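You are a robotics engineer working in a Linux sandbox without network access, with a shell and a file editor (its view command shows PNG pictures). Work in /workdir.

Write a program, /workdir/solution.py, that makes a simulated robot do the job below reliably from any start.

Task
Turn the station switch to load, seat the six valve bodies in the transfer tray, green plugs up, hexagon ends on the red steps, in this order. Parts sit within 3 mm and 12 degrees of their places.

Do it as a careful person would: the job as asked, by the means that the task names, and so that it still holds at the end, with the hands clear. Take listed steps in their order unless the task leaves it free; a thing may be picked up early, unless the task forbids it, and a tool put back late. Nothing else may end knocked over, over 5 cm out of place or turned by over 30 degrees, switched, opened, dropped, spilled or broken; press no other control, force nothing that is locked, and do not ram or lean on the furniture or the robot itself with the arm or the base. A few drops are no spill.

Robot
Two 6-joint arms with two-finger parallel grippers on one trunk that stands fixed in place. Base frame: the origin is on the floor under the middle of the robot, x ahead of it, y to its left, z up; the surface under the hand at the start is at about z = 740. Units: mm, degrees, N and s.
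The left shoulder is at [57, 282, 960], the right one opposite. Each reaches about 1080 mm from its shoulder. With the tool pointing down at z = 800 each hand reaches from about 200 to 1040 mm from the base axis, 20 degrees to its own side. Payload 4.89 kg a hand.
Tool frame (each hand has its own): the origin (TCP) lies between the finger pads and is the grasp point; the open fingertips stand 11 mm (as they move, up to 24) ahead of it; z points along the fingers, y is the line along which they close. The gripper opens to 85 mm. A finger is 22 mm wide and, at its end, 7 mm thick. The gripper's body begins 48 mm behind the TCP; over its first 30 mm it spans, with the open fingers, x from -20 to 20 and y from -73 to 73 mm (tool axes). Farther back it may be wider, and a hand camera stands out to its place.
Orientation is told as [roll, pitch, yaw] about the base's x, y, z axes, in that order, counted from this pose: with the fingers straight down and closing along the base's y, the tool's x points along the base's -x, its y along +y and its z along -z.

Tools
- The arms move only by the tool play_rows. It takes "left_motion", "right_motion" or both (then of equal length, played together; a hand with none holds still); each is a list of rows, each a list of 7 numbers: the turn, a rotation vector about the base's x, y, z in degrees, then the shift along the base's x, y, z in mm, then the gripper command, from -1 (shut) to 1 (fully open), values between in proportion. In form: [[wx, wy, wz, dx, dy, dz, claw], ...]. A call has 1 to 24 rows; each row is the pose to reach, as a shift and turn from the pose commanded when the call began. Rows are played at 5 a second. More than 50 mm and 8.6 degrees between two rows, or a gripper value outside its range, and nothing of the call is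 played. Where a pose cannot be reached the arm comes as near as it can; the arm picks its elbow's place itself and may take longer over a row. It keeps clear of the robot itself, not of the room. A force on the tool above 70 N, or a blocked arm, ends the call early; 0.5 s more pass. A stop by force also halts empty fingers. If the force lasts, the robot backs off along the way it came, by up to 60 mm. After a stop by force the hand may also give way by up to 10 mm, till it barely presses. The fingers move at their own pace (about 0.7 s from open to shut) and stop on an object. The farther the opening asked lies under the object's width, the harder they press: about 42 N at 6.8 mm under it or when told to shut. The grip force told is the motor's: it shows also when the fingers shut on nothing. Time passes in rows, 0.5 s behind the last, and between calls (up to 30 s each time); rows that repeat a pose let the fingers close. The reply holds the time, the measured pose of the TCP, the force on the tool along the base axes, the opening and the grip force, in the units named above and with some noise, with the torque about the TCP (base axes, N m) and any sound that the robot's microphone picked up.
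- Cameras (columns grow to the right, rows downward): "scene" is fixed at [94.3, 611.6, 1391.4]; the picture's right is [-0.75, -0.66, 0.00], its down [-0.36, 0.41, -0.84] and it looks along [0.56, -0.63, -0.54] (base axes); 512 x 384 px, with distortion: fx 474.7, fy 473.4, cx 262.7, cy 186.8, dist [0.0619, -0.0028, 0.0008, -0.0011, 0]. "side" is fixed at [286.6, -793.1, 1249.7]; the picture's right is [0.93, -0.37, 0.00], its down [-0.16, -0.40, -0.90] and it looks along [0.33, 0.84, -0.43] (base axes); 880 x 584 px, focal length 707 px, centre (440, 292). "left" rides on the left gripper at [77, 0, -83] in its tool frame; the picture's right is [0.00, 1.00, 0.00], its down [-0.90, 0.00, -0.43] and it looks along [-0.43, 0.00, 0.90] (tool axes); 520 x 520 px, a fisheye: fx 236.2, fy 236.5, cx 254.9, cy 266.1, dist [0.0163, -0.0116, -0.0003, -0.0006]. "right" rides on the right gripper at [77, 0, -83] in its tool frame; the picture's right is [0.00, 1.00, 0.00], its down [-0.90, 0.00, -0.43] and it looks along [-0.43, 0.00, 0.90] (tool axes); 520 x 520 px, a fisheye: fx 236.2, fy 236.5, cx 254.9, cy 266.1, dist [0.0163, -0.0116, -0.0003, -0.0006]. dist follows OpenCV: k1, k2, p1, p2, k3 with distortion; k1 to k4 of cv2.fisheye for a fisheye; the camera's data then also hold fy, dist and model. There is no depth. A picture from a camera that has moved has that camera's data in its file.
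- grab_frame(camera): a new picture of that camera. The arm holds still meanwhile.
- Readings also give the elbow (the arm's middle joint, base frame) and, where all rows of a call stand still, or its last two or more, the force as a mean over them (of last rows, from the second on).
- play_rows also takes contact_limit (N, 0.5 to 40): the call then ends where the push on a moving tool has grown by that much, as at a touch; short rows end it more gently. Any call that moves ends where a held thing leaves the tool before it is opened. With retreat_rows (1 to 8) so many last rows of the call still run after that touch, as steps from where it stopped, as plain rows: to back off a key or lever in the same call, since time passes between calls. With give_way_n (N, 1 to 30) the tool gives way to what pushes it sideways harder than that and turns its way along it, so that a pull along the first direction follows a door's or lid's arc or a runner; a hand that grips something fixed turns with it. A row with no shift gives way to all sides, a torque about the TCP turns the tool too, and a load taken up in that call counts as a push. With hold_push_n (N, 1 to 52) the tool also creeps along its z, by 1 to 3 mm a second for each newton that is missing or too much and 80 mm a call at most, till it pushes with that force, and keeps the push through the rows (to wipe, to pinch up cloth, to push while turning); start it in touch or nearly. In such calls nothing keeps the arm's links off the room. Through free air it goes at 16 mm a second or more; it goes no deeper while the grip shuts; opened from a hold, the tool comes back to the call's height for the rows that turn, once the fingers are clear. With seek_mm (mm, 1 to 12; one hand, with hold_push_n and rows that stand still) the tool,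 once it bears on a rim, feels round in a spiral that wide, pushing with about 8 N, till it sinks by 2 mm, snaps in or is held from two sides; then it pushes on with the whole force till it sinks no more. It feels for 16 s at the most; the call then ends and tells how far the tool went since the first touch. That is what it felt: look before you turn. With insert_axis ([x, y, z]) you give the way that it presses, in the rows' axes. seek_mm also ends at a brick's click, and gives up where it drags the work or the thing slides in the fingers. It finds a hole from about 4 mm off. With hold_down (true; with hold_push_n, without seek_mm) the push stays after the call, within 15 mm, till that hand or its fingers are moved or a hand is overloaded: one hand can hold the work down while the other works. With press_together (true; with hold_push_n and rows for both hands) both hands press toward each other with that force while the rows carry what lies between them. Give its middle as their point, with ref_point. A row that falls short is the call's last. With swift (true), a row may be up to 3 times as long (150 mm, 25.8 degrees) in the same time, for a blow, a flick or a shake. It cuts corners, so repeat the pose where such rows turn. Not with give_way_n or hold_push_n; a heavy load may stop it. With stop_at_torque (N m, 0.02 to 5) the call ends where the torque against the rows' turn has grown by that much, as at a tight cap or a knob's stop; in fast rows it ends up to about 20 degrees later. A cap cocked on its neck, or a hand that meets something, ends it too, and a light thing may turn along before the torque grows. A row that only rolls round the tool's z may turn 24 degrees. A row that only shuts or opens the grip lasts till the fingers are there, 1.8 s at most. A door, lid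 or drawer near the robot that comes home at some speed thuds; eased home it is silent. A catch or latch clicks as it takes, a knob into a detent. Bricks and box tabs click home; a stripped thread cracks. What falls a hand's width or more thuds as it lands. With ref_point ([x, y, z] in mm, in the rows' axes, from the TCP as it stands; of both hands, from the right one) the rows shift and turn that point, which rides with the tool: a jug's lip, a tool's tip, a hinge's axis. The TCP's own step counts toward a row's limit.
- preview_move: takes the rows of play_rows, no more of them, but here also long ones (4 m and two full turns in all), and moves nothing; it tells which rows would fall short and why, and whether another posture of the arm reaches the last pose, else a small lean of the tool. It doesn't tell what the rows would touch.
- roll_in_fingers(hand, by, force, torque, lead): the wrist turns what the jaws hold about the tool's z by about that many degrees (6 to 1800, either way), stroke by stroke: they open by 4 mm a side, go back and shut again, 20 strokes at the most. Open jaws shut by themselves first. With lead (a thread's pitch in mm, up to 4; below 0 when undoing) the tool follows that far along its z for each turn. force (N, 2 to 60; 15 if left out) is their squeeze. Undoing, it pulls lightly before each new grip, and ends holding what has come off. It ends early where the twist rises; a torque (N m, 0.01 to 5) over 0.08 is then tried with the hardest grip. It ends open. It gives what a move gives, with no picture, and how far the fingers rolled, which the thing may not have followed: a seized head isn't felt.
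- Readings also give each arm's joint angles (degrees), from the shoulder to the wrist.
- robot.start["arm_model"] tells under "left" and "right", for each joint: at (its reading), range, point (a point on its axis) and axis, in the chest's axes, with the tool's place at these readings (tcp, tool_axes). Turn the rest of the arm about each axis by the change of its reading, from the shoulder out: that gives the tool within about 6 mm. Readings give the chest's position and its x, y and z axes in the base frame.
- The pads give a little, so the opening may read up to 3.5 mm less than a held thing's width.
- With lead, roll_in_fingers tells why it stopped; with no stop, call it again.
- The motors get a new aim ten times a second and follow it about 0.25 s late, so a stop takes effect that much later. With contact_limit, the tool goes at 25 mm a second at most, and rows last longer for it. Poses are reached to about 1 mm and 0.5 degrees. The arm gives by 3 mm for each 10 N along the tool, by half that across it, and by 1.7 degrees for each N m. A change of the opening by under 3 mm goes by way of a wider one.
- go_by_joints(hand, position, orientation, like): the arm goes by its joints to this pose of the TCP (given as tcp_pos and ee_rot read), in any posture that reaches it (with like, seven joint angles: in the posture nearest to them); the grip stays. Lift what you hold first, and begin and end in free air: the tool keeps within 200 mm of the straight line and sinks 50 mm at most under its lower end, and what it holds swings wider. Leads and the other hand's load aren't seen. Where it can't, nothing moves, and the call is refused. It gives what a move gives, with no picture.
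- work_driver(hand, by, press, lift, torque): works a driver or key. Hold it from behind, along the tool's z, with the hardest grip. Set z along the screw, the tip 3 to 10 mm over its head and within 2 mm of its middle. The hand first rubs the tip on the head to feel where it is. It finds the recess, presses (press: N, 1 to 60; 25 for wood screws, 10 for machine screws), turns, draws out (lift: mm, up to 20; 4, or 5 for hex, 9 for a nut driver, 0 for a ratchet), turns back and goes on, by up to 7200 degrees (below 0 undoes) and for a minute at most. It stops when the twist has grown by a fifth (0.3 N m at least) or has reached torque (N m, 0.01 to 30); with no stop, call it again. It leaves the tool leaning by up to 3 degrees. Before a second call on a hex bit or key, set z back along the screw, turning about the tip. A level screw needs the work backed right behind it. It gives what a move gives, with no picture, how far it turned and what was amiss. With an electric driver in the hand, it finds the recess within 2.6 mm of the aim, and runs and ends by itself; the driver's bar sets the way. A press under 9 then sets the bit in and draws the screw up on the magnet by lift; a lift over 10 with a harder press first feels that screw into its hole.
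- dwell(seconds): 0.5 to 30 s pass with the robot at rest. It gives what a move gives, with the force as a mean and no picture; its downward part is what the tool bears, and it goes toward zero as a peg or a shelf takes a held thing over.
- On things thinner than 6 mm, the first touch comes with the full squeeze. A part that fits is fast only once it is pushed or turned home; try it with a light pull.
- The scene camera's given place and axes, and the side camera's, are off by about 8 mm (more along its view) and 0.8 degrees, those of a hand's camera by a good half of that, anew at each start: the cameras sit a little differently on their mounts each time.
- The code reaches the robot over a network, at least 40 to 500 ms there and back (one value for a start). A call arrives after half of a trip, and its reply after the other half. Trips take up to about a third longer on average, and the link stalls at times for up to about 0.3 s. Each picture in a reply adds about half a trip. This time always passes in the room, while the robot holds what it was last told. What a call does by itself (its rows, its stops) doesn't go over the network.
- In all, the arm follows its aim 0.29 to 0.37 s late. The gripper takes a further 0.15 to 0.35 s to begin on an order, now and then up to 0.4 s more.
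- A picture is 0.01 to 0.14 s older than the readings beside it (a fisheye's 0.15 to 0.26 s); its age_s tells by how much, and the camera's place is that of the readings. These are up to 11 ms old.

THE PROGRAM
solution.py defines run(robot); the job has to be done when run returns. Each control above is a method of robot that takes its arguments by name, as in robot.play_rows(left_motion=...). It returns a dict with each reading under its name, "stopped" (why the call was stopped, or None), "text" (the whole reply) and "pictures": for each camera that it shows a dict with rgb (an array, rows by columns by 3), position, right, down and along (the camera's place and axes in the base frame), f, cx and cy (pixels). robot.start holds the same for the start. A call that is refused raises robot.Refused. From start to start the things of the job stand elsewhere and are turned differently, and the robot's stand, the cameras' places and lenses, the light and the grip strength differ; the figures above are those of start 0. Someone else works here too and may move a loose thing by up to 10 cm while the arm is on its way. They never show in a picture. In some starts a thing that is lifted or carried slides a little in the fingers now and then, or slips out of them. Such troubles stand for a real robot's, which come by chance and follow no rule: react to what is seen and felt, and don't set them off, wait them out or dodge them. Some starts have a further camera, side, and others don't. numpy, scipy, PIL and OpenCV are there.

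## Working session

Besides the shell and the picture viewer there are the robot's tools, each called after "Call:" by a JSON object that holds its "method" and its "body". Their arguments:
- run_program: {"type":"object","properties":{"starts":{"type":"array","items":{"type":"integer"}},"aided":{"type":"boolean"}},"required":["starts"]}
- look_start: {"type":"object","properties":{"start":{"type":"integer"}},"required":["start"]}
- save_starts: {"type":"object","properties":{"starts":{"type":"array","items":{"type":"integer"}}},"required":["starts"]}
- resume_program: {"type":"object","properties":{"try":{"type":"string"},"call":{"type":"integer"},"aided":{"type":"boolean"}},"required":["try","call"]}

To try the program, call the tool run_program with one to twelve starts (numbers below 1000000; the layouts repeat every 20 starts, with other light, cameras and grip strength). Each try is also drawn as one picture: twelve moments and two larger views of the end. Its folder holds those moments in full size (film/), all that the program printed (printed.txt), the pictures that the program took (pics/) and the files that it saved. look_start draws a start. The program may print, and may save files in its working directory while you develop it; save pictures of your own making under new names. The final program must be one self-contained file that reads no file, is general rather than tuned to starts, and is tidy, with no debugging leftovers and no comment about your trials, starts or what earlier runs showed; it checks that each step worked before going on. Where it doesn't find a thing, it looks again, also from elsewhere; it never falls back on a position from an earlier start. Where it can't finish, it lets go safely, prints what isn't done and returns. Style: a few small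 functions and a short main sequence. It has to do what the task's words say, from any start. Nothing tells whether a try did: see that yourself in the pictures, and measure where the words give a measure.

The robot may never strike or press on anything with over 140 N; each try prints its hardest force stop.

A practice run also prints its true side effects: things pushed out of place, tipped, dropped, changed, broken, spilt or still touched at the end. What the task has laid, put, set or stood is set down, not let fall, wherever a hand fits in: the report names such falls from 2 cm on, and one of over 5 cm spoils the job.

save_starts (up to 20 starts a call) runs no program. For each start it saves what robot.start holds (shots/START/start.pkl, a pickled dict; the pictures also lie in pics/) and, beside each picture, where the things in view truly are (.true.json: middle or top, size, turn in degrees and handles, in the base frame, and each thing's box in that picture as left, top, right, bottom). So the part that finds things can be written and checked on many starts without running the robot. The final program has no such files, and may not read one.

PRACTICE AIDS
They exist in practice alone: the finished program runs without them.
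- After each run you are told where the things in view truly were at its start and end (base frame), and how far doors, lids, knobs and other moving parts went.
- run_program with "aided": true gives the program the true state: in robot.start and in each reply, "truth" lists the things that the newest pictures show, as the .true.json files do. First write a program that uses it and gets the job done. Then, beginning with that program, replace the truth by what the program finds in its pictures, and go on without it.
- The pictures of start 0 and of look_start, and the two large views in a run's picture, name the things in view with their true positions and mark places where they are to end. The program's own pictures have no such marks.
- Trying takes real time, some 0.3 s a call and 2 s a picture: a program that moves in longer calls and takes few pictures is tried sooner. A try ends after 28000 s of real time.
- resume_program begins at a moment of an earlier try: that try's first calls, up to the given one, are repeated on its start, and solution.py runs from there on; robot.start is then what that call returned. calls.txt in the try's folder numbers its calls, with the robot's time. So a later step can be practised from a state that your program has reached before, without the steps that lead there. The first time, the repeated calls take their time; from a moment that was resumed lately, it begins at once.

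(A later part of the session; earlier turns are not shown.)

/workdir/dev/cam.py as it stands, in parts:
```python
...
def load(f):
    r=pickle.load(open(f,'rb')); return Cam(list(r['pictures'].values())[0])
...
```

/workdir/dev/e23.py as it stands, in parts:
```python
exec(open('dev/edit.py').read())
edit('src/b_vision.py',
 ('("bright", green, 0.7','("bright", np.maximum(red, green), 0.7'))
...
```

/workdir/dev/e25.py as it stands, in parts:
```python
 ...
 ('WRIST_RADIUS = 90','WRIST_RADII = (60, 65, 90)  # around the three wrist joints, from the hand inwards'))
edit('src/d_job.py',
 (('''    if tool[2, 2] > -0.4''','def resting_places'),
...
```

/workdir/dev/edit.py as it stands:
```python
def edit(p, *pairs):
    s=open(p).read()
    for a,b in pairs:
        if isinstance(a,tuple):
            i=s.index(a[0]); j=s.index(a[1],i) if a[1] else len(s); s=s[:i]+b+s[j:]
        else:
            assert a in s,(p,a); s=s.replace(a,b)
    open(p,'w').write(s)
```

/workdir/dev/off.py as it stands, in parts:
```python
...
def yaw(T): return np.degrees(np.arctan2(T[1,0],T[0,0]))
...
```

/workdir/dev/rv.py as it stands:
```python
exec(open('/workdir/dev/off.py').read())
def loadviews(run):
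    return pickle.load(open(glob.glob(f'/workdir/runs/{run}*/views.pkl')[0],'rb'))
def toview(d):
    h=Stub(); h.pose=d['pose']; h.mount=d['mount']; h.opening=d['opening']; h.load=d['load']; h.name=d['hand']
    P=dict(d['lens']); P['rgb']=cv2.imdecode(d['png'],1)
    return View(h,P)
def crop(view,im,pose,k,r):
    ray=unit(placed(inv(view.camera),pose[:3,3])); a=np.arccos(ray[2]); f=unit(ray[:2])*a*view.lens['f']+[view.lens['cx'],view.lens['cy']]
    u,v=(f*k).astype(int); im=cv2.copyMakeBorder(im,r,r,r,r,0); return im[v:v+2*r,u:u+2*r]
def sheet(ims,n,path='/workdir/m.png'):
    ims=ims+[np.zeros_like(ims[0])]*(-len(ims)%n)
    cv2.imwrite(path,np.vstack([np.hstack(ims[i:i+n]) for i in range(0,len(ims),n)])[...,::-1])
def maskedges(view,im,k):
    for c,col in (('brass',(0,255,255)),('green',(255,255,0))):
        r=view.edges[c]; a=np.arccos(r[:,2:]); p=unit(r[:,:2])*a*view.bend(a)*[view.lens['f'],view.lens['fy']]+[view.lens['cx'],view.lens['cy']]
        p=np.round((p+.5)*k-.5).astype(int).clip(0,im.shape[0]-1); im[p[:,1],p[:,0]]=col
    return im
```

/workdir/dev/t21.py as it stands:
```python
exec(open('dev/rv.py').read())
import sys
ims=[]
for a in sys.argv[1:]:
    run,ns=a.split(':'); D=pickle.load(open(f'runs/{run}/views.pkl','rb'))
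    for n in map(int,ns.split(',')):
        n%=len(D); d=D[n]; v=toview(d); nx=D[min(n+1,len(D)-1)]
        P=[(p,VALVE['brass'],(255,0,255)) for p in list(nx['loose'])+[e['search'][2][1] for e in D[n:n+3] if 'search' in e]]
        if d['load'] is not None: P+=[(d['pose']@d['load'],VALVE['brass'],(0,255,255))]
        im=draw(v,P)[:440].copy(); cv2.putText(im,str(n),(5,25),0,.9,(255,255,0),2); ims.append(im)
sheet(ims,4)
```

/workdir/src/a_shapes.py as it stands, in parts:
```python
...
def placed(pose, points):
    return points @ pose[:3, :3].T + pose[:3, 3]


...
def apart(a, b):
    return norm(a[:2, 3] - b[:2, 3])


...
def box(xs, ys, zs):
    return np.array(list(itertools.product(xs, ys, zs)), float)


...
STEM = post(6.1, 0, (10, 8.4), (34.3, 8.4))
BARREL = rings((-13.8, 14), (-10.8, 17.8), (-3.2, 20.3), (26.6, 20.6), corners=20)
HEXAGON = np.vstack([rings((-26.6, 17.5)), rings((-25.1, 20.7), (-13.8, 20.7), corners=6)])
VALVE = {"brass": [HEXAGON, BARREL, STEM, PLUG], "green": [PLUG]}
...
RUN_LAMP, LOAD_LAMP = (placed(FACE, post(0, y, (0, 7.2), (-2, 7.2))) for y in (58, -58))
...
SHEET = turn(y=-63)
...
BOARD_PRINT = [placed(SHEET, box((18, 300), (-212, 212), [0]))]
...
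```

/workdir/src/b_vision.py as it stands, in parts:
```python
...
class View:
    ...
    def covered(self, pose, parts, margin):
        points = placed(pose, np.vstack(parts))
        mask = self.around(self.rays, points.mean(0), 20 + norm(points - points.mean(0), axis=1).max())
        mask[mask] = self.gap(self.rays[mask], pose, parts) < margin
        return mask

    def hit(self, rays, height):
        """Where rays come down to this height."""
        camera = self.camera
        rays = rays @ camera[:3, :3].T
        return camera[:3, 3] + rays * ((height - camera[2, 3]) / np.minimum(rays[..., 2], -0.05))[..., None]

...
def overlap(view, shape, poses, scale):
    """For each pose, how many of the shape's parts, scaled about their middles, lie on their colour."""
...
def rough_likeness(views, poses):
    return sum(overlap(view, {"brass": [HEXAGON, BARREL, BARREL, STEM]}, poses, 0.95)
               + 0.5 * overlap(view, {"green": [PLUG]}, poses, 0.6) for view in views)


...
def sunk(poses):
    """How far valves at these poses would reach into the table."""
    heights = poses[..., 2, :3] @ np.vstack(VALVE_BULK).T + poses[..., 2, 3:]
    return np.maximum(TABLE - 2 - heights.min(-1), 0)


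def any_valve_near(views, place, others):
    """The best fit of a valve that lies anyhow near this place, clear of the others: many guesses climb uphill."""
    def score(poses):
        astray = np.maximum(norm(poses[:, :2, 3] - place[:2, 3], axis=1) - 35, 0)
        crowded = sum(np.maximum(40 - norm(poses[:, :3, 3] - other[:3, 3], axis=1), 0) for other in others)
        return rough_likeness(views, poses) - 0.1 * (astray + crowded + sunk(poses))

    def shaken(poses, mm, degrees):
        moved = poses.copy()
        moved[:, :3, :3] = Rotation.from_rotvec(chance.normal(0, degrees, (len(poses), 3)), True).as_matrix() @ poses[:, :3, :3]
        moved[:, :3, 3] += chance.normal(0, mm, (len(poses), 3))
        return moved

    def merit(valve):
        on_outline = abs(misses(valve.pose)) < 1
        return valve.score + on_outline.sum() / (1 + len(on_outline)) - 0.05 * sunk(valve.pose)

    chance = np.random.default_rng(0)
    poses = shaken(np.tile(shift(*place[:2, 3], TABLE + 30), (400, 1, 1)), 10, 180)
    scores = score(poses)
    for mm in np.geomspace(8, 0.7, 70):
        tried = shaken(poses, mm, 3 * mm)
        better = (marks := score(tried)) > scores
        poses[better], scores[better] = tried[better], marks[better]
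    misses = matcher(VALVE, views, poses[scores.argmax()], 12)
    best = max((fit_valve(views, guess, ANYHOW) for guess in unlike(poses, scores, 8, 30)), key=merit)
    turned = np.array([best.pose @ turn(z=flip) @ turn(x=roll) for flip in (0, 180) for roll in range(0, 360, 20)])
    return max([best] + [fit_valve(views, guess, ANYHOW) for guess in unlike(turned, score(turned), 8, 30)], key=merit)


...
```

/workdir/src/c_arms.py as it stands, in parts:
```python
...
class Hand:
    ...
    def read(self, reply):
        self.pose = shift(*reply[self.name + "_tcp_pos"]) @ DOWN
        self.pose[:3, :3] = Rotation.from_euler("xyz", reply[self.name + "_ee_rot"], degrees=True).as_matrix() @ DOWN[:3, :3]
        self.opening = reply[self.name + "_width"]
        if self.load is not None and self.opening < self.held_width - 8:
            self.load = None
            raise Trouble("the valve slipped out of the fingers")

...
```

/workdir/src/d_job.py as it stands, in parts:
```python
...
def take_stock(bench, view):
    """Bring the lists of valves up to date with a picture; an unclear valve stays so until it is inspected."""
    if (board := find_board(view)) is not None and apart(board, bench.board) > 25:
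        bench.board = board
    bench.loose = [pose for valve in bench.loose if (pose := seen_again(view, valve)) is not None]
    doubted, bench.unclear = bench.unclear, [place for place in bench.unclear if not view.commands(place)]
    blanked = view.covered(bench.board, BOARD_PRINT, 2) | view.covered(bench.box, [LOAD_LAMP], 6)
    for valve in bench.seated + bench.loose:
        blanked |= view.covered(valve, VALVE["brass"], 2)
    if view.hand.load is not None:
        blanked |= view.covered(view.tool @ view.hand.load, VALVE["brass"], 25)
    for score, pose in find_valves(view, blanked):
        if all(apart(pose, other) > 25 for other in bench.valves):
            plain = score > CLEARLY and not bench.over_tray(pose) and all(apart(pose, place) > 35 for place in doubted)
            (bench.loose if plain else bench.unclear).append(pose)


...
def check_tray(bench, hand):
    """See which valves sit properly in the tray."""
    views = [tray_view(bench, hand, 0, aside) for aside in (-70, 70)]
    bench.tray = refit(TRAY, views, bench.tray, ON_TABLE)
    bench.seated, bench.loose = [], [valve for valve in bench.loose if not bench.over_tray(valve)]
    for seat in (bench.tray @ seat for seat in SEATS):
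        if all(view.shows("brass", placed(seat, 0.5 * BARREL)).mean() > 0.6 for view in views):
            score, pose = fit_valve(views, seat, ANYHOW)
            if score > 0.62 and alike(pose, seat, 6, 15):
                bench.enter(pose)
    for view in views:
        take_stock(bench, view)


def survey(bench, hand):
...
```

```bash
cd /workdir && python3 dev/t21.py 022_start33:39,40,41,42,43,44,45,81; sed -n '/c169 p36/,/c195 p42/p' runs/022_start33/log.txt | cut -c1-520
```

```text
[352s c169 p36] any_valve_near at [827.   49.9] score 0.85 (828.5,61.0,776.2 y-141.2 t63.3) err[ 0.2 -0.  -0.9] dy-0.2 tt64 each [0.82, 0.85, 0.86] cpu 9.6
[352s c169 p36] plan right valve (789.9,-216.5,761.0 y-117.7 t0.0) grasp w42 x9 cost-1 tilt0 -> (764.5,65.2,771.0 y3.7 t0.0) cpu 1.4
[372s c173 p37] take_stock seated 2 unclear [] loose (790.6,-216.7,761.0 y-118.7 t0.0) err[0.6 0.3 0.5] dy0.3 tt0 (866.5,-260.0,761.0 y71.3 t0.0) err[-0.5  0.   0.5] dy0.3 tt0 (640.3,-278.3,761.0 y-33.7 t0.0) err[-0.7  0.7  0.5] dy-1.7 tt0 (828.5,61.0,776.2 y-141.2 t63.3) err[ 0.2 -0.  -0.9] dy-0.2 tt64 cpu 0.4
[382s c178 p37] pick_up TROUBLE the valve slipped out of the fingers
[396s c186 p39] take_stock seated 2 unclear [[821.0, 61.0]] loose (866.5,-260.0,761.0 y71.3 t0.0) err[-0.5  0.   0.5] dy0.3 tt0 (640.3,-278.3,761.0 y-33.7 t0.0) err[0.3 2.7 0.5] dy-9.7 tt0 cpu 0.6
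[396s c186 p39] take_stock seated 2 unclear [[834.0, 53.0]] loose (866.5,-260.0,761.0 y71.3 t0.0) err[-0.5  0.   0.5] dy0.3 tt0 (640.3,-278.3,761.0 y-33.7 t0.0) err[0.3 2.7 0.5] dy-9.7 tt0 cpu 0.5
[396s c186 p39] check_tray tray (801.2,67.8,740.0 y93.4 t0.0) true [801.0, 68.0] -86.0 seated [ 0.  -0.  -1.2 -0.5 -0.1 -0.1] [ 0.2 -0.3 -1.2  1.4 -0.3  0.4] n2 cpu 4.3
[411s c195 p42] any_valve_near at [834.4  52.8] score 0.82 (828.8,61.0,775.9 y-141.1 t63.4) err[ 0.5  0.  -1.2] dy-0.1 tt64 each [0.74, 0.84, 0.87] cpu 8.7
```

View /workdir/m.png

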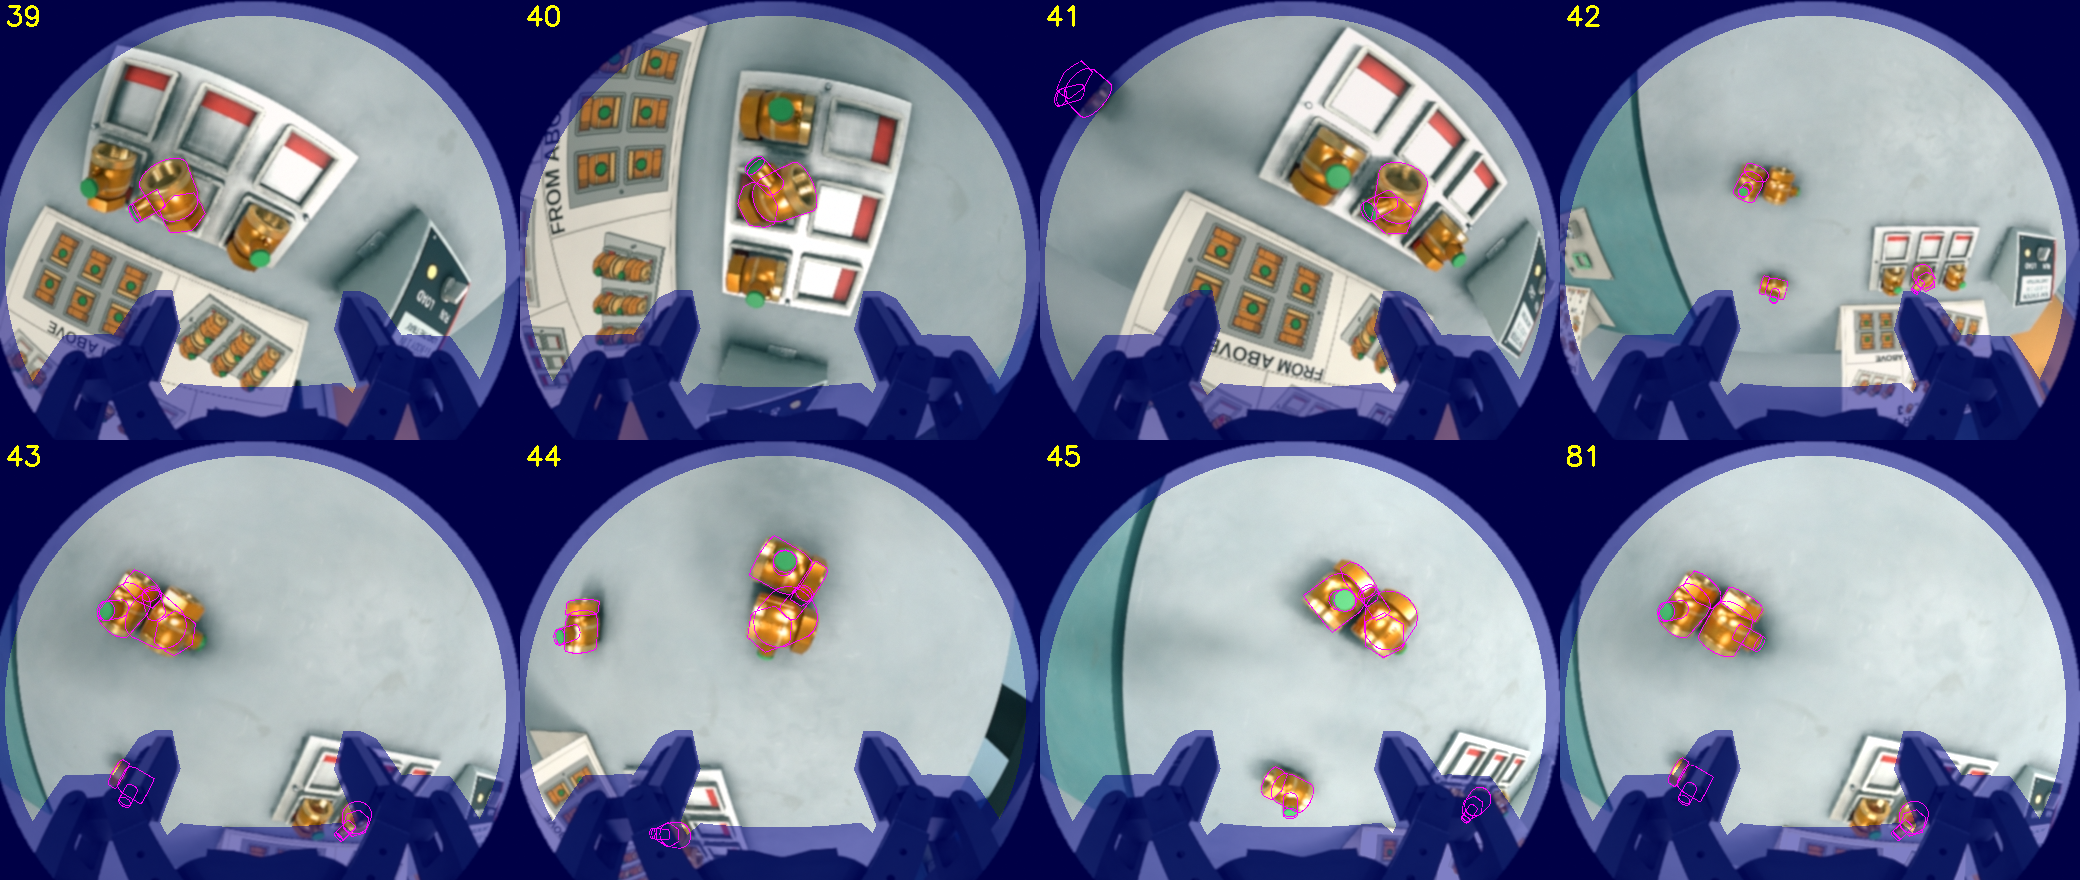

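```bash
cd /workdir && cat dev/rv.py; ls dev; grep -l "search" dev/*.py; cat dev/t20.py 2>/dev/null | head -40; ls runs; du -sh runs
```

```text
exec(open('/workdir/dev/off.py').read())
def loadviews(run):
    return pickle.load(open(glob.glob(f'/workdir/runs/{run}*/views.pkl')[0],'rb'))
def toview(d):
    h=Stub(); h.pose=d['pose']; h.mount=d['mount']; h.opening=d['opening']; h.load=d['load']; h.name=d['hand']
    P=dict(d['lens']); P['rgb']=cv2.imdecode(d['png'],1)
    return View(h,P)
def crop(view,im,pose,k,r):
    ray=unit(placed(inv(view.camera),pose[:3,3])); a=np.arccos(ray[2]); f=unit(ray[:2])*a*view.lens['f']+[view.lens['cx'],view.lens['cy']]
    u,v=(f*k).astype(int); im=cv2.copyMakeBorder(im,r,r,r,r,0); return im[v:v+2*r,u:u+2*r]
def sheet(ims,n,path='/workdir/m.png'):
    ims=ims+[np.zeros_like(ims[0])]*(-len(ims)%n)
    cv2.imwrite(path,np.vstack([np.hstack(ims[i:i+n]) for i in range(0,len(ims),n)])[...,::-1])
def maskedges(view,im,k):
    for c,col in (('brass',(0,255,255)),('green',(255,255,0))):
        r=view.edges[c]; a=np.arccos(r[:,2:]); p=unit(r[:,:2])*a*view.bend(a)*[view.lens['f'],view.lens['fy']]+[view.lens['cx'],view.lens['cy']]
        p=np.round((p+.5)*k-.5).astype(int).clip(0,im.shape[0]-1); im[p[:,1],p[:,0]]=col
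    return im
base.py
cam.py
corr.npy
drop.py
e1.py
e2.py
e20.py
e21.py
e22.py
e23.py
e24.py
e25.py
e26.py
e3.py
e4.py
e5.py
e6.py
e7.py
e8.py
e9.py
edit.py
fit_tray.py
fit_valve.py
log.py
off.py
rv.py
src_v1
sum.sh
t1.py
t10.py
t11.py
t12.py
t13.py
t14.py
t15.pkl
t15.py
t16.py
t17.py
t18.py
t19.py
t2.py
t20.py
t21.py
t22.py
t23.py
t24.py
t25.pkl
t25.py
t3.py
t4.py
t5.py
t6.py
t7.py
t8.py
t9.py
dev/e23.py
dev/e25.py
dev/log.py
dev/t10.py
dev/t11.py
dev/t21.py
dev/t8.py
exec(open('dev/off.py').read())
from multiprocessing import Pool
def one(a):
    s,c=a
    st=pickle.load(open(f'shots/{s}/start.pkl','rb')); th=things(s); v=mkview(st['pictures'][c]); sw=[t for t in th if 'switch' in t['name']][0]
    B0=shift(*sw['pivot'][:2],740); vis=v.shows('hidden',placed(B0,np.vstack([RUN_LAMP,STRIPE]))).mean()
    out=[s,c=='left',vis,v.range_to(B0)]
    for col in('green','bright'):
        S={col:[RUN_LAMP],'red':[STRIPE]}; B=locate(v,S,range(-30,31,3),0)
        out+=[0,99,0] if B is None else [contrast(v,S,B[None])[0],norm(B[:2,3]-sw['pivot'][:2]),yaw(B)]
    return out
if __name__=='__main__':
    with Pool(2) as p: R=np.array(p.map(one,[(s,c) for s in range(100) for c in('left','right')]))
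    for k in (4,7): print('found',(R[:,k]>=1.3).sum(),'wrong',R[(R[:,k]>=1.3)&(R[:,k+1]>25)][:,[0,1,k,k+1]].tolist())
    Q=R[(R[:,2]==0)&(R[:,3]<600)]; print(len(Q)); print(np.percentile(Q[:,4:],[0,3,10,50,90,100],0)); print(Q[(Q[:,4]<1.4)|(Q[:,7]<1.4)])
002_start0
003_start0
004_start10
005_start0
006_start0
007_start0
008_start0
009_start0
010_start10
011_start1
011_start13
011_start2
011_start3
012_start2
012_start4
012_start5
012_start6
013_start10
014_start11
014_start2
014_start6
014_start7
014_start8
014_start9
019_start11
019_start33
019_start42
019_start77
019_start8
019_start89
020_start0
021_start33
022_start14
022_start15
022_start16
022_start17
022_start33
022_start7
2.1G	runs
```

```bash
cd /workdir && cat dev/off.py dev/t10.py dev/t8.py; cat dev/t11.py
```

```text
import pickle,json,glob,time,sys,numpy as np,cv2
ns={}
import os
exec(compile(''.join(open(f).read() for f in sorted(glob.glob('/workdir/src/*.py'))),'sol','exec'),globals())
np.set_printoptions(precision=2,suppress=True,linewidth=170)
NOM=np.eye(4); NOM[:3,:3]=Rotation.from_matrix(np.array([[0,1,0],[-.9028,0,-.4301],[-.4301,0,.9028]]).T).as_matrix(); NOM[:3,3]=77,0,-83
class Stub: pass
def camT(P):
    T=np.eye(4); T[:3,:3]=Rotation.from_matrix(np.array([P['right'],P['down'],P['along']]).T).as_matrix(); T[:3,3]=P['position']; return T
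def mkview(P,corr=np.zeros(6),opening=85):
    h=Stub(); h.pose=camT(P)@inv(NOM); h.mount=NOM@shift(*corr[:3])@turn(*corr[3:]); h.opening=opening
    return View(h,P)
def yaw(T): return np.degrees(np.arctan2(T[1,0],T[0,0]))
def wrap(a,p=360): return (a+p/2)%p-p/2
def things(s):
    th={}
    for f in glob.glob(f'/workdir/shots/{s}/pics/*.true.json'):
        for t in json.load(open(f))['things']: th[(t['name'],tuple(t['centre']))]=t
    return list(th.values())
def draw(view,items,k=1):
    im=view.lens['rgb'].copy(); im[view.hidden]=im[view.hidden]//2+np.array([0,0,70],np.uint8)
    im=cv2.resize(im,None,fx=k,fy=k,interpolation=cv2.INTER_CUBIC)
    rays=view.rays_at((np.dstack(np.indices(im.shape[:2])[::-1])+.5)/k-.5).reshape(-1,3)
    for pose,parts,col in items:
        sel=np.nonzero(view.around(rays,pose[:3,3],max(norm(np.vstack(parts),axis=1))+5))[0]
        for p in parts:
            g=view.gap(rays[sel],pose,[p]); im.reshape(-1,3)[sel[abs(g)<.45/k]]=col
    return im
exec(open('dev/rv.py').read())
import sys
from multiprocessing import Pool
def case(a):
    ds,name=a; V=[toview(d) for d in ds]; place,others,old=ds[-1]['search']; t0=time.time()
    f=any_valve_near(V,place,others); T=f.pose; c=placed(T,np.array([0,0,8.5]))
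    tr=[t for d in ds for t in d['truth'] or [] if 'valve' in t['name']]
    if not tr: return f'{name} {f.score:.2f} old {old[0]:.2f} diff {step_between(old[1],T)}'
    t=min(tr,key=lambda t:norm(c-t['centre'])); tilt=np.degrees(np.arccos(T[2,2])); e=norm(c-t['centre'])
    dy=wrap(yaw(T)-t['yaw']) if abs(T[2,0])<.9 else 0
    bad=e>2 or abs(tilt-t['tilt'])>5 or abs(dy)>5
    return f"{'BAD' if bad else 'ok '} {name} {f.score:.2f} e{e:.1f} tilt {tilt:.0f}/{t['tilt']} dy{dy:.0f} {time.time()-t0:.0f}s"
C=[]
for r in sorted(glob.glob('runs/*/views.pkl')):
    if not any(r.startswith('runs/'+a) for a in sys.argv[1:]): continue
    D=pickle.load(open(r,'rb')); seen=[]
    for n,d in enumerate(D):
        if 'search' in d and sum(apart(d['search'][0],s)<3 for s in seen)<1:
            seen.append(d['search'][0]); C.append((D[n-2:n+1],f'{r[5:-10]}:{n}'))
with Pool(2) as p: R=p.map(case,C,1)
for a,b in zip(R[::2],R[1::2]+['']): print(a.ljust(70),b)
exec(open('dev/rv.py').read())
import sys
ims=[]
for a in sys.argv[1:]:
    run,ns=a.split(':'); D=loadviews(run)
    for n in map(int,ns.split(',')):
        n%=len(D); d=D[n]; v=toview(d); nx=D[min(n+1,len(D)-1)]
        P=list(nx['loose'])+[e['search'][2][1] for e in D[n:n+3] if 'search' in e]
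        ims.append(draw(v,[(p,VALVE['brass'],(255,0,255)) for p in P])[:400])
sheet(ims,3)
import sys; sys.argv.append('x'); exec(open('dev/t4.py').read())
from multiprocessing import Pool
import copy
AT_REST = [UPRIGHT @ turn(x=roll) for roll in (0, 112, -112, 60, -60)] + [shift(z=27) @ turn(y=end) for end in (90, -90)]
B=[mkbench(s) for s in range(20)]
REAL=[np.vstack(VALVE['brass'])]
def gap(b,T):
    P=placed(T,np.vstack([REAL[0],rings((0,20),(13,20))])).T
    return min((f[:,:3]@P+f[:,3:]).max(0).min() for f in b.obstacles())
ONTRAY=[]
for r in glob.glob('runs/01[2-9]*/views.pkl')+glob.glob('runs/0[2-9]*/views.pkl'):
    for d in pickle.load(open(r,'rb')):
        if 'search' in d and d['search'][2][0]>.6:
            L=inv(d['tray'])@d['search'][2][1]
            if abs(L[0,3])<135 and abs(L[1,3])<95 and not any(alike(L,o,4,10) for o in ONTRAY): ONTRAY.append(L)
def case(k):
    rng=np.random.default_rng(k); b=copy.copy(B[k%20]); b.loose=[]; b.misses=[]; b.unclear=[]; b.seated=[b.tray@s for s in SEATS]
    kind=('free','touch','pair','tray')[k//20%4]
    if kind=='tray':
        L=ONTRAY[rng.integers(len(ONTRAY))]; near=min(SEATS,key=lambda s:apart(s,L)); n=rng.integers(6)
        T=b.tray@SEATS[n]@inv(near)@L if apart(near,L)<30 else b.tray@L
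        b.seated.remove if 0 else None
        b.seated.sort(key=lambda s:apart(s,T)); b.seated.pop(0); b.loose=[T]
    else:
        for j in range(2 if kind=='pair' else 1):
            b.seated.pop(rng.integers(len(b.seated)))
            while 1:
                c=b.loose[0][:2,3]+rng.normal(0,45,2) if j else (rng.uniform(400,1020),rng.uniform(-560,420))
                T=shift(*c,740)@turn(z=rng.uniform(0,360))@AT_REST[rng.choice(7,p=[.2,.25,.25,.1,.1,.05,.05])]
                g=gap(b,T); lb=(inv(b.board)@T)[:3,3]; lx=(inv(b.box)@T)[:3,3]
                if (lb[0]>30 and abs(lb[1])<215) or (lx[0]>60 and abs(lx[1])<95): continue
                if g>0 and (g<4 or kind=='free' or (kind=='pair' and not j and g<60)): break
            b.loose.append(T)
    d=' '.join(f"({v[0,3]:.0f},{v[1,3]:.0f},{v[2,3]:.0f} y{yaw(v):.0f} t{np.degrees(np.arccos(np.clip(v[2,2],-1,1))):.0f} board{(inv(b.board)@v)[:2,3].round()} box{(inv(b.box)@v)[:2,3].round()} tray{(inv(b.tray)@v)[:2,3].round()})" for v in b.loose)
    return kind,k,d,simulate(b,True)
if __name__=='__main__':
    with Pool(2) as p: R=p.map(case,range(int(sys.argv[1])),2)
    for kind in('free','touch','pair','tray'):
        r=[x for x in R if x[0]==kind]; bad=[x for x in r if 'TROUBLE' in x[3]]
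        print(kind,len(r),'bad',len(bad),'moves',np.mean([x[3].count('|') for x in r]).round(2),'max s',max(int(x[3].split()[-1][:-1]) for x in r))
        for x in bad[:7]: print('  ',*x[1:])
```

```bash
cd /workdir && cat > dev/e27.py <<'EOF'
from edit import edit
edit('src/b_vision.py',
('''        return rough_likeness(views, poses) - 0.1 * (astray + crowded + sunk(poses))
''','''        borrowed = sum(overlap(view, {"known": [HEXAGON, BARREL, STEM]}, poses, 0.95) for view in views)
        return rough_likeness(views, poses) - 0.6 * borrowed - 0.1 * (astray + crowded + sunk(poses))
'''),
('''    chance = np.random.default_rng(0)
''','''    for view in views:
        view.masks["known"] = view.covered_by_valves(others, 0)
    chance = np.random.default_rng(0)
'''),
('''    def hit(self, rays, height):''','''    def covered_by_valves(self, valves, margin):
        return np.any([self.hidden & False] + [self.covered(valve, VALVE["brass"], margin) for valve in valves], 0)

    def hit(self, rays, height):'''))
edit('src/d_job.py',
('''    blanked = view.covered(bench.board, BOARD_PRINT, 2) | view.covered(bench.box, [LOAD_LAMP], 6)
    for valve in bench.seated + bench.loose:
        blanked |= view.covered(valve, VALVE["brass"], 2)
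    if view.hand.load is not None:
        blanked |= view.covered(view.tool @ view.hand.load, VALVE["brass"], 25)
''','''    blanked = view.covered(bench.board, BOARD_PRINT, 2) | view.covered(bench.box, [LOAD_LAMP], 6)
    blanked |= view.covered_by_valves(bench.seated + bench.loose, 2)
    if view.hand.load is not None:
        blanked |= view.covered_by_valves([view.tool @ view.hand.load], 25)
'''))
EOF
python3 dev/e27.py && time python3 dev/t10.py 022
```

```text
ok  022_start14:19 0.81 e0.8 tilt 0/0 dy1 12s                          ok  022_start14:25 0.82 e0.9 tilt 12/13 dy-0 14s
ok  022_start14:31 0.87 e0.4 tilt 19/19 dy-0 13s                       ok  022_start15:26 0.73 e0.6 tilt 90/90 dy0 13s
ok  022_start15:36 0.79 e0.7 tilt 110/112 dy0 12s                      BAD 022_start16:19 -0.23 e123.6 tilt 26/0 dy2 13s
ok  022_start16:29 0.82 e0.5 tilt 14/14 dy-0 13s                       ok  022_start16:48 0.82 e0.7 tilt 110/112 dy-0 14s
BAD 022_start16:61 -0.50 e219.7 tilt 158/0 dy160 10s                   ok  022_start16:72 0.81 e0.7 tilt 93/93 dy-0 12s
BAD 022_start16:78 -0.16 e124.8 tilt 66/0 dy42 14s                     BAD 022_start16:81 -0.09 e140.2 tilt 91/0 dy-166 13s
ok  022_start16:98 0.79 e0.5 tilt 92/94 dy-0 13s                       BAD 022_start16:160 -0.50 e216.7 tilt 141/0 dy79 12s
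ok  022_start17:25 0.81 e1.9 tilt 35/34 dy-1 13s                       ok  022_start17:41 0.86 e0.7 tilt 33/33 dy-0 14s
ok  022_start17:50 0.79 e0.6 tilt 61/60 dy-0 11s                       ok  022_start17:63 0.84 e0.6 tilt 110/112 dy0 12s
ok  022_start17:75 0.83 e0.6 tilt 110/112 dy-0 12s                     ok  022_start17:105 0.86 e0.6 tilt 1/0 dy-0 11s
ok  022_start17:116 0.81 e0.5 tilt 93/95 dy-1 13s                      ok  022_start33:27 0.85 e1.3 tilt 63/64 dy-1 14s
ok  022_start33:35 0.85 e1.0 tilt 63/64 dy-0 12s                       ok  022_start33:41 0.82 e1.3 tilt 63/64 dy-0 12s
ok  022_start33:45 0.79 e0.5 tilt 110/112 dy-0 12s                     ok  022_start33:49 0.80 e0.8 tilt 110/112 dy-0 12s
ok  022_start33:53 0.78 e0.5 tilt 110/112 dy-0 13s                     ok  022_start33:57 0.79 e0.7 tilt 110/112 dy-1 13s
ok  022_start33:65 0.79 e0.6 tilt 110/112 dy-0 13s                     ok  022_start33:69 0.80 e0.6 tilt 110/112 dy-0 12s
ok  022_start33:104 0.81 e1.1 tilt 111/112 dy0 13s                     ok  022_start33:107 0.82 e0.9 tilt 63/64 dy-0 12s
ok  022_start33:117 0.76 e0.7 tilt 110/112 dy-1 12s                    ok  022_start33:127 0.77 e1.0 tilt 110/112 dy1 12s
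ok  022_start33:162 0.84 e0.8 tilt 1/0 dy0 13s                         BAD 022_start7:29 -0.15 e116.0 tilt 49/0 dy127 13s
BAD 022_start7:32 -0.01 e179.3 tilt 154/0 dy-71 12s                    BAD 022_start7:35 -0.09 e232.1 tilt 126/0 dy-28 12s
BAD 022_start7:38 -0.50 e358.4 tilt 141/0 dy-57 11s                    ok  022_start7:49 0.83 e0.8 tilt 136/135 dy1 12s
BAD 022_start7:79 -0.04 e192.2 tilt 134/112 dy64 13s                   BAD 022_start7:82 -0.03 e228.8 tilt 51/112 dy-130 10s
BAD 022_start7:85 -0.50 e380.6 tilt 141/112 dy-4 11s                   ok  022_start7:88 0.83 e0.8 tilt 111/112 dy0 13s
ok  022_start7:104 0.81 e0.5 tilt 111/112 dy-1 8s                      
real	5m0.721s
user	9m38.848s
sys	0m1.630s
```

```bash
cd /workdir && cat > dev/t26.py <<'EOF'
exec(open('dev/rv.py').read())
for r in sorted(glob.glob('runs/0*/views.pkl')):
    if not any(r.startswith('runs/'+a) for a in sys.argv[1:]): continue
    D=pickle.load(open(r,'rb')); last=None; out=[]
    tr=[t for d in D for t in d['truth'] or [] if 'valve' not in t['name'] and 'tray' not in t['name'] and 'switch' not in t['name']]
    for n,d in enumerate(D):
        b=d['board']
        if b is not None and (last is None or apart(b,last)>1): out.append(f'{n}:({b[0,3]:.0f},{b[1,3]:.0f},{yaw(b):.0f})'); last=b
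    print(r,' '.join(out),{(t['name'],tuple(t['centre'])) for t in tr})
EOF
python3 dev/t26.py 019 02; python3 dev/t21.py 022_start7:24,25,26,27,75,76,77 022_start16:16
```

```text
runs/019_start11/views.pkl 1:(837,33,0) 5:(831,34,0) set()
runs/019_start33/views.pkl 1:(943,95,-3) 5:(932,102,-0) set()
runs/019_start42/views.pkl 2:(980,1,2) 6:(980,5,3) set()
runs/019_start77/views.pkl 1:(840,21,1) 5:(845,12,-1) set()
runs/019_start8/views.pkl 1:(889,-47,-2) 5:(892,-42,-3) set()
runs/019_start89/views.pkl 2:(876,36,3) 6:(881,35,2) set()Traceback (most recent call last):
  File "/workdir/dev/t26.py", line 5, in <module>
    tr=[t for d in D for t in d['truth'] or [] if 'valve' not in t['name'] and 'tray' not in t['name'] and 'switch' not in t['name']]
                              ~^^^^^^^^^
KeyError: 'truth'
```

View /workdir/m.png

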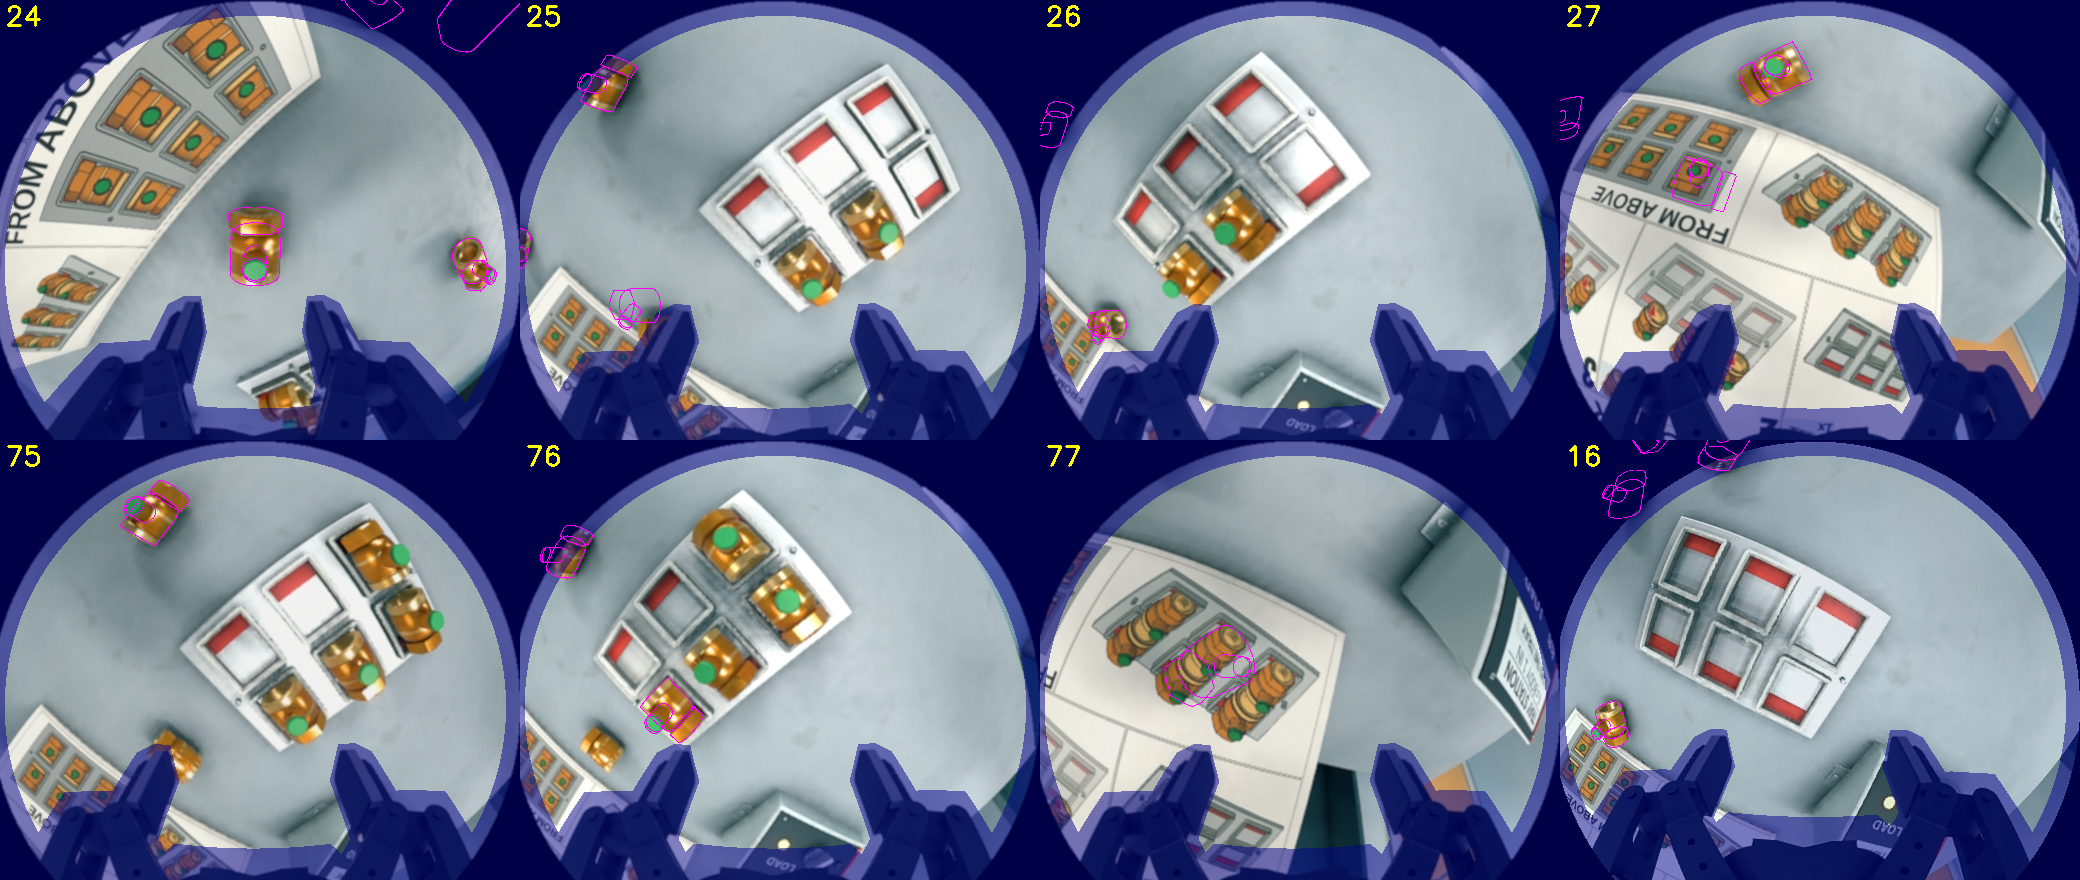

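```bash
cd /workdir && cat > dev/t27.py <<'EOF'
exec(open('dev/rv.py').read())
T=[placed(SHEET, box((up, up + 94), (left, left + 106), [0])) for up in (18, 112, 206) for left in (-212, -106, 0, 106)]
for run,ns in (('022_start7',(24,25,26,74,75,76)),('022_start16',(14,15,16,73,59,58))):
    D=loadviews(run)
    for n in ns:
        d=D[n]; v=toview(d); t0=time.time(); a=v.covered(d['board'],BOARD_PRINT,2); t1=time.time(); b=v.covered(d['board'],T,2); t2=time.time()
        print(run,n,a.sum(),b.sum(),(a!=b).sum(),round(t1-t0,2),round(t2-t1,2),d['board'][:2,3],[p[:2,3].round().tolist() for p in D[n+1]['unclear']])
EOF
python3 dev/t27.py; sed -i "s/d\['truth'\] or \[\]/d.get('truth') or []/" dev/t26.py; python3 dev/t26.py 02
```

```text
022_start7 24 31016 75015 106031 0.01 0.07 [860.12 -34.18] [[931.0, -203.0], [934.0, -129.0], [941.0, -53.0], [937.0, 84.0], [960.0, 183.0], [886.0, -81.0], [959.0, 259.0]]
022_start7 25 42546 42546 0 0.01 0.02 [860.12 -34.18] [[931.0, -203.0], [934.0, -129.0], [941.0, -53.0], [937.0, 84.0], [960.0, 183.0], [886.0, -81.0], [959.0, 259.0]]
022_start7 26 26507 26507 0 0.0 0.01 [860.12 -34.18] [[941.0, -53.0], [937.0, 84.0], [960.0, 183.0], [959.0, 259.0]]
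022_start7 74 40003 82211 122214 0.01 0.06 [860.12 -34.18] [[927.0, -154.0], [929.0, -80.0], [929.0, 61.0], [948.0, 149.0], [977.0, 267.0], [880.0, -195.0]]
022_start7 75 42715 42715 0 0.01 0.02 [860.12 -34.18] [[927.0, -154.0], [929.0, -80.0], [929.0, 61.0], [948.0, 149.0], [977.0, 267.0], [880.0, -195.0]]
022_start7 76 26554 26554 0 0.0 0.01 [860.12 -34.18] [[929.0, 61.0], [948.0, 149.0], [977.0, 267.0], [757.0, -38.0]]
022_start16 14 42428 85849 128277 0.01 0.06 [980.13 -32.71] [[1051.0, -82.0], [1048.0, -155.0], [1049.0, -231.0], [1003.0, -194.0]]
022_start16 15 52755 52755 0 0.01 0.03 [980.13 -32.71] [[1051.0, -82.0], [1048.0, -155.0], [1049.0, -231.0], [1003.0, -194.0]]
022_start16 16 35505 35505 0 0.01 0.02 [980.13 -32.71] [[1051.0, -82.0]]
022_start16 73 9265 91535 100800 0.01 0.07 [980.13 -32.71] [[1056.0, -148.0], [1058.0, -77.0], [1051.0, -216.0], [1055.0, 55.0]]
022_start16 59 1118 1118 0 0.0 0.01 [980.13 -32.71] [[362.0, 102.0]]
022_start16 58 34912 34912 0 0.01 0.02 [980.13 -32.71] [[362.0, 102.0]]Traceback (most recent call last):
  File "/workdir/dev/t26.py", line 7, in <module>
    b=d['board']
      ~^^^^^^^^^
KeyError: 'board'
```

```bash
cd /workdir && sed -n '/c329 p84. plan/,/c369 p93/p' runs/022_start33/log.txt | grep -v take_stock | cut -c1-260; sed -n '/c291 p64. plan/,/c326 p71/p' runs/022_start17/log.txt | grep -v take_stock| cut -c1-260;  sed -n '/c496 p128. plan/,/c539 p137/p' runs/022_start33/log.txt | grep -v take_stock | cut -c1-260; python3 dev/t21.py 022_start16:58,59,60,61
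```

```text
[711s c329 p84] plan right valve (647.5,-232.1,760.8 y-19.2 t110.2) grasp w54 x0 cost9 tilt60 -> (600.0,-80.0,761.0 y0.0 t0.0) cpu 0.9
[735s c338 p85] pick_up width 53.9 cpu 0.7
[742s c342 p86] check_grip fit [-1.1 -0.   0.7 -0.   7.9 -0. ] 0.70 w53.9 change [-1.1 -0.   0.7 -0.   7.9 -0. ] like 0.70 err[-0.4  3.9 -1.6] dy0.9 tt2 cpu 0.2
[742s c342 p86] set_down TROUBLE the valve cannot be put where it was meant to go
[747s c345 p87] check_grip fit [ 1.1 -0.  -1.  -0.  -0.7 -0. ] 0.65 w53.9 change [  1.4   0.   -2.6  -0.  -21.4  -0. ] like 0.71 err[-0.1 -2.6  0.8] dy-0.1 tt53 cpu 2.4
[756s c349 p88] check_grip fit [ 0.6 -0.  -0.6 -0.   0.4 -0. ] 0.69 w53.9 change [0. 0. 0. 0. 0. 0.] like 0.72 err[-0.8 -1.7  2.5] dy-1.1 tt75 cpu 0.1
[761s c351 p88]     press (600.5,-80.0,761.7 y-0.1 t60.1) w 53.9
[764s c353 p88] set_down tray (801.2,67.8,740.0 y93.4 t0.0) true [801.0, 68.0] -86.0 cpu 3.4
[774s c360 p90] check_tray tray (801.1,67.9,740.0 y93.5 t0.0) true [801.0, 68.0] -86.0 seated [-0.1  0.1 -1.3 -0.5  0.  -0.3] [ 0.  -0.  -1.1  1.3 -0.2 -0. ] n2 cpu 4.7
[788s c369 p93] any_valve_near at [832.9  50.7] score 0.82 (828.6,60.8,776.1 y-141.0 t63.4) err[ 0.3 -0.2 -1.1] dy-0.0 tt64 each [0.74, 0.86, 0.85] cpu 5.6
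[665s c291 p64] plan right valve (528.9,-7.0,760.7 y-108.8 t110.3) grasp w54 x0 cost9 tilt60 -> (520.0,-80.0,761.0 y0.0 t0.0) cpu 1.0
[691s c300 p65] pick_up width 53.5 cpu 0.5
[700s c304 p66] check_grip fit [ 1.1 -0.  -1.2  0.   6.  -0. ] 0.77 w53.5 change [ 1.1 -0.  -1.2  0.   6.  -0. ] like 0.77 err[-0.3  0.6 -0.4] dy0.0 tt2 cpu 0.2
[700s c304 p66] set_down TROUBLE the valve cannot be put where it was meant to go
[706s c307 p67] check_grip fit [ 1.3  0.  -1.3  0.   1.   0. ] 0.68 w53.5 change [0. 0. 0. 0. 0. 0.] like 0.66 err[ 0.1 -0.8 -0.6] dy-0.1 tt56 cpu 0.2
[714s c311 p68] check_grip fit [ 1.6  0.  -1.7 -0.   1.2  0. ] 0.71 w53.5 change [0. 0. 0. 0. 0. 0.] like 0.69 err[ 0.3 -0.3 -0.9] dy0.0 tt56 cpu 0.2
[720s c313 p68]     press (522.4,-79.9,761.1 y-0.0 t60.2) w 53.5
[724s c315 p68] set_down tray (722.0,85.2,740.0 y100.0 t0.0) true [722.0, 85.0] -80.0 cpu 1.3
[735s c322 p70] check_tray tray (721.9,85.2,740.0 y100.0 t0.0) true [722.0, 85.0] -80.0 seated [-0.4  0.3  0.1  0.1  0.2 -0.6] [ 0.1  0.7 -0.8  0.4  0.2 -1.1] n2 cpu 3.0
[735s c322 p70] plan right valve (520.0,-80.0,761.0 y0.0 t60.0) grasp w54 x0 cost5 tilt42 -> (520.0,-80.0,761.0 y0.0 t0.0) cpu 1.2
[1053s c496 p128] plan right valve (558.9,-144.6,760.3 y-42.9 t109.6) grasp w54 x-0 cost10 tilt48 -> (600.0,-80.0,761.0 y0.0 t0.0) cpu 1.2
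[1080s c505 p129] pick_up width 53.6 cpu 0.9
[1088s c509 p130] check_grip fit [ 0.2  0.  -1.7 -0.  -1.6  0. ] 0.76 w53.6 change [0. 0. 0. 0. 0. 0.] like 0.63 err[ 0.1 -2.  -1.2] dy-1.1 tt2 cpu 0.2
[1094s c511 p130]     play_rows feel stopped in row 8 (right hand): the force on the tool changed by as much as was asked; the commanded pose now l  [599.5, -68.2, 793.5] F [1.1, 0.3, -2.9] w 54.1 44.2
[1094s c511 p130] set_down TROUBLE something is in the way of the valve
[1097s c515 p131] check_grip fit [-25.1  -0.   10.7   0.  -28.5   0. ] 0.09 w54.1 change [-25.1  -0.   10.8   0.   -0.3   0. ] like 0.77 err[-0.2 -0.7 -0.2] dy0.1 tt0 cpu 2.6
[1106s c519 p132] check_grip fit [-0.1  0.  -0.1  0.  -0.3  0. ] 0.75 w54.1 change [0. 0. 0. 0. 0. 0.] like 0.75 err[ 0.2 -1.2 -0.4] dy0.1 tt0 cpu 0.2
[1111s c521 p132]     press (601.0,-80.2,760.8 y-0.0 t0.4) w 54.1
[1115s c523 p132] set_down tray (801.2,67.7,740.0 y93.5 t0.0) true [801.0, 68.0] -86.0 cpu 3.7
[1126s c530 p134] check_tray tray (801.2,67.8,740.0 y93.4 t0.0) true [801.0, 68.0] -86.0 seated [-0.1  0.1 -1.4 -0.5  0.  -0.3] [ 0.1 -0.3 -1.4  1.3 -0.4  0.5] n2 cpu 3.5
[1139s c539 p137] any_valve_near at [832.2  48.8] score 0.81 (828.6,61.2,776.1 y-141.2 t63.3) err[ 0.3  0.2 -1.1] dy-0.2 tt64 each [0.76, 0.84, 0.82] cpu 9.6
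```

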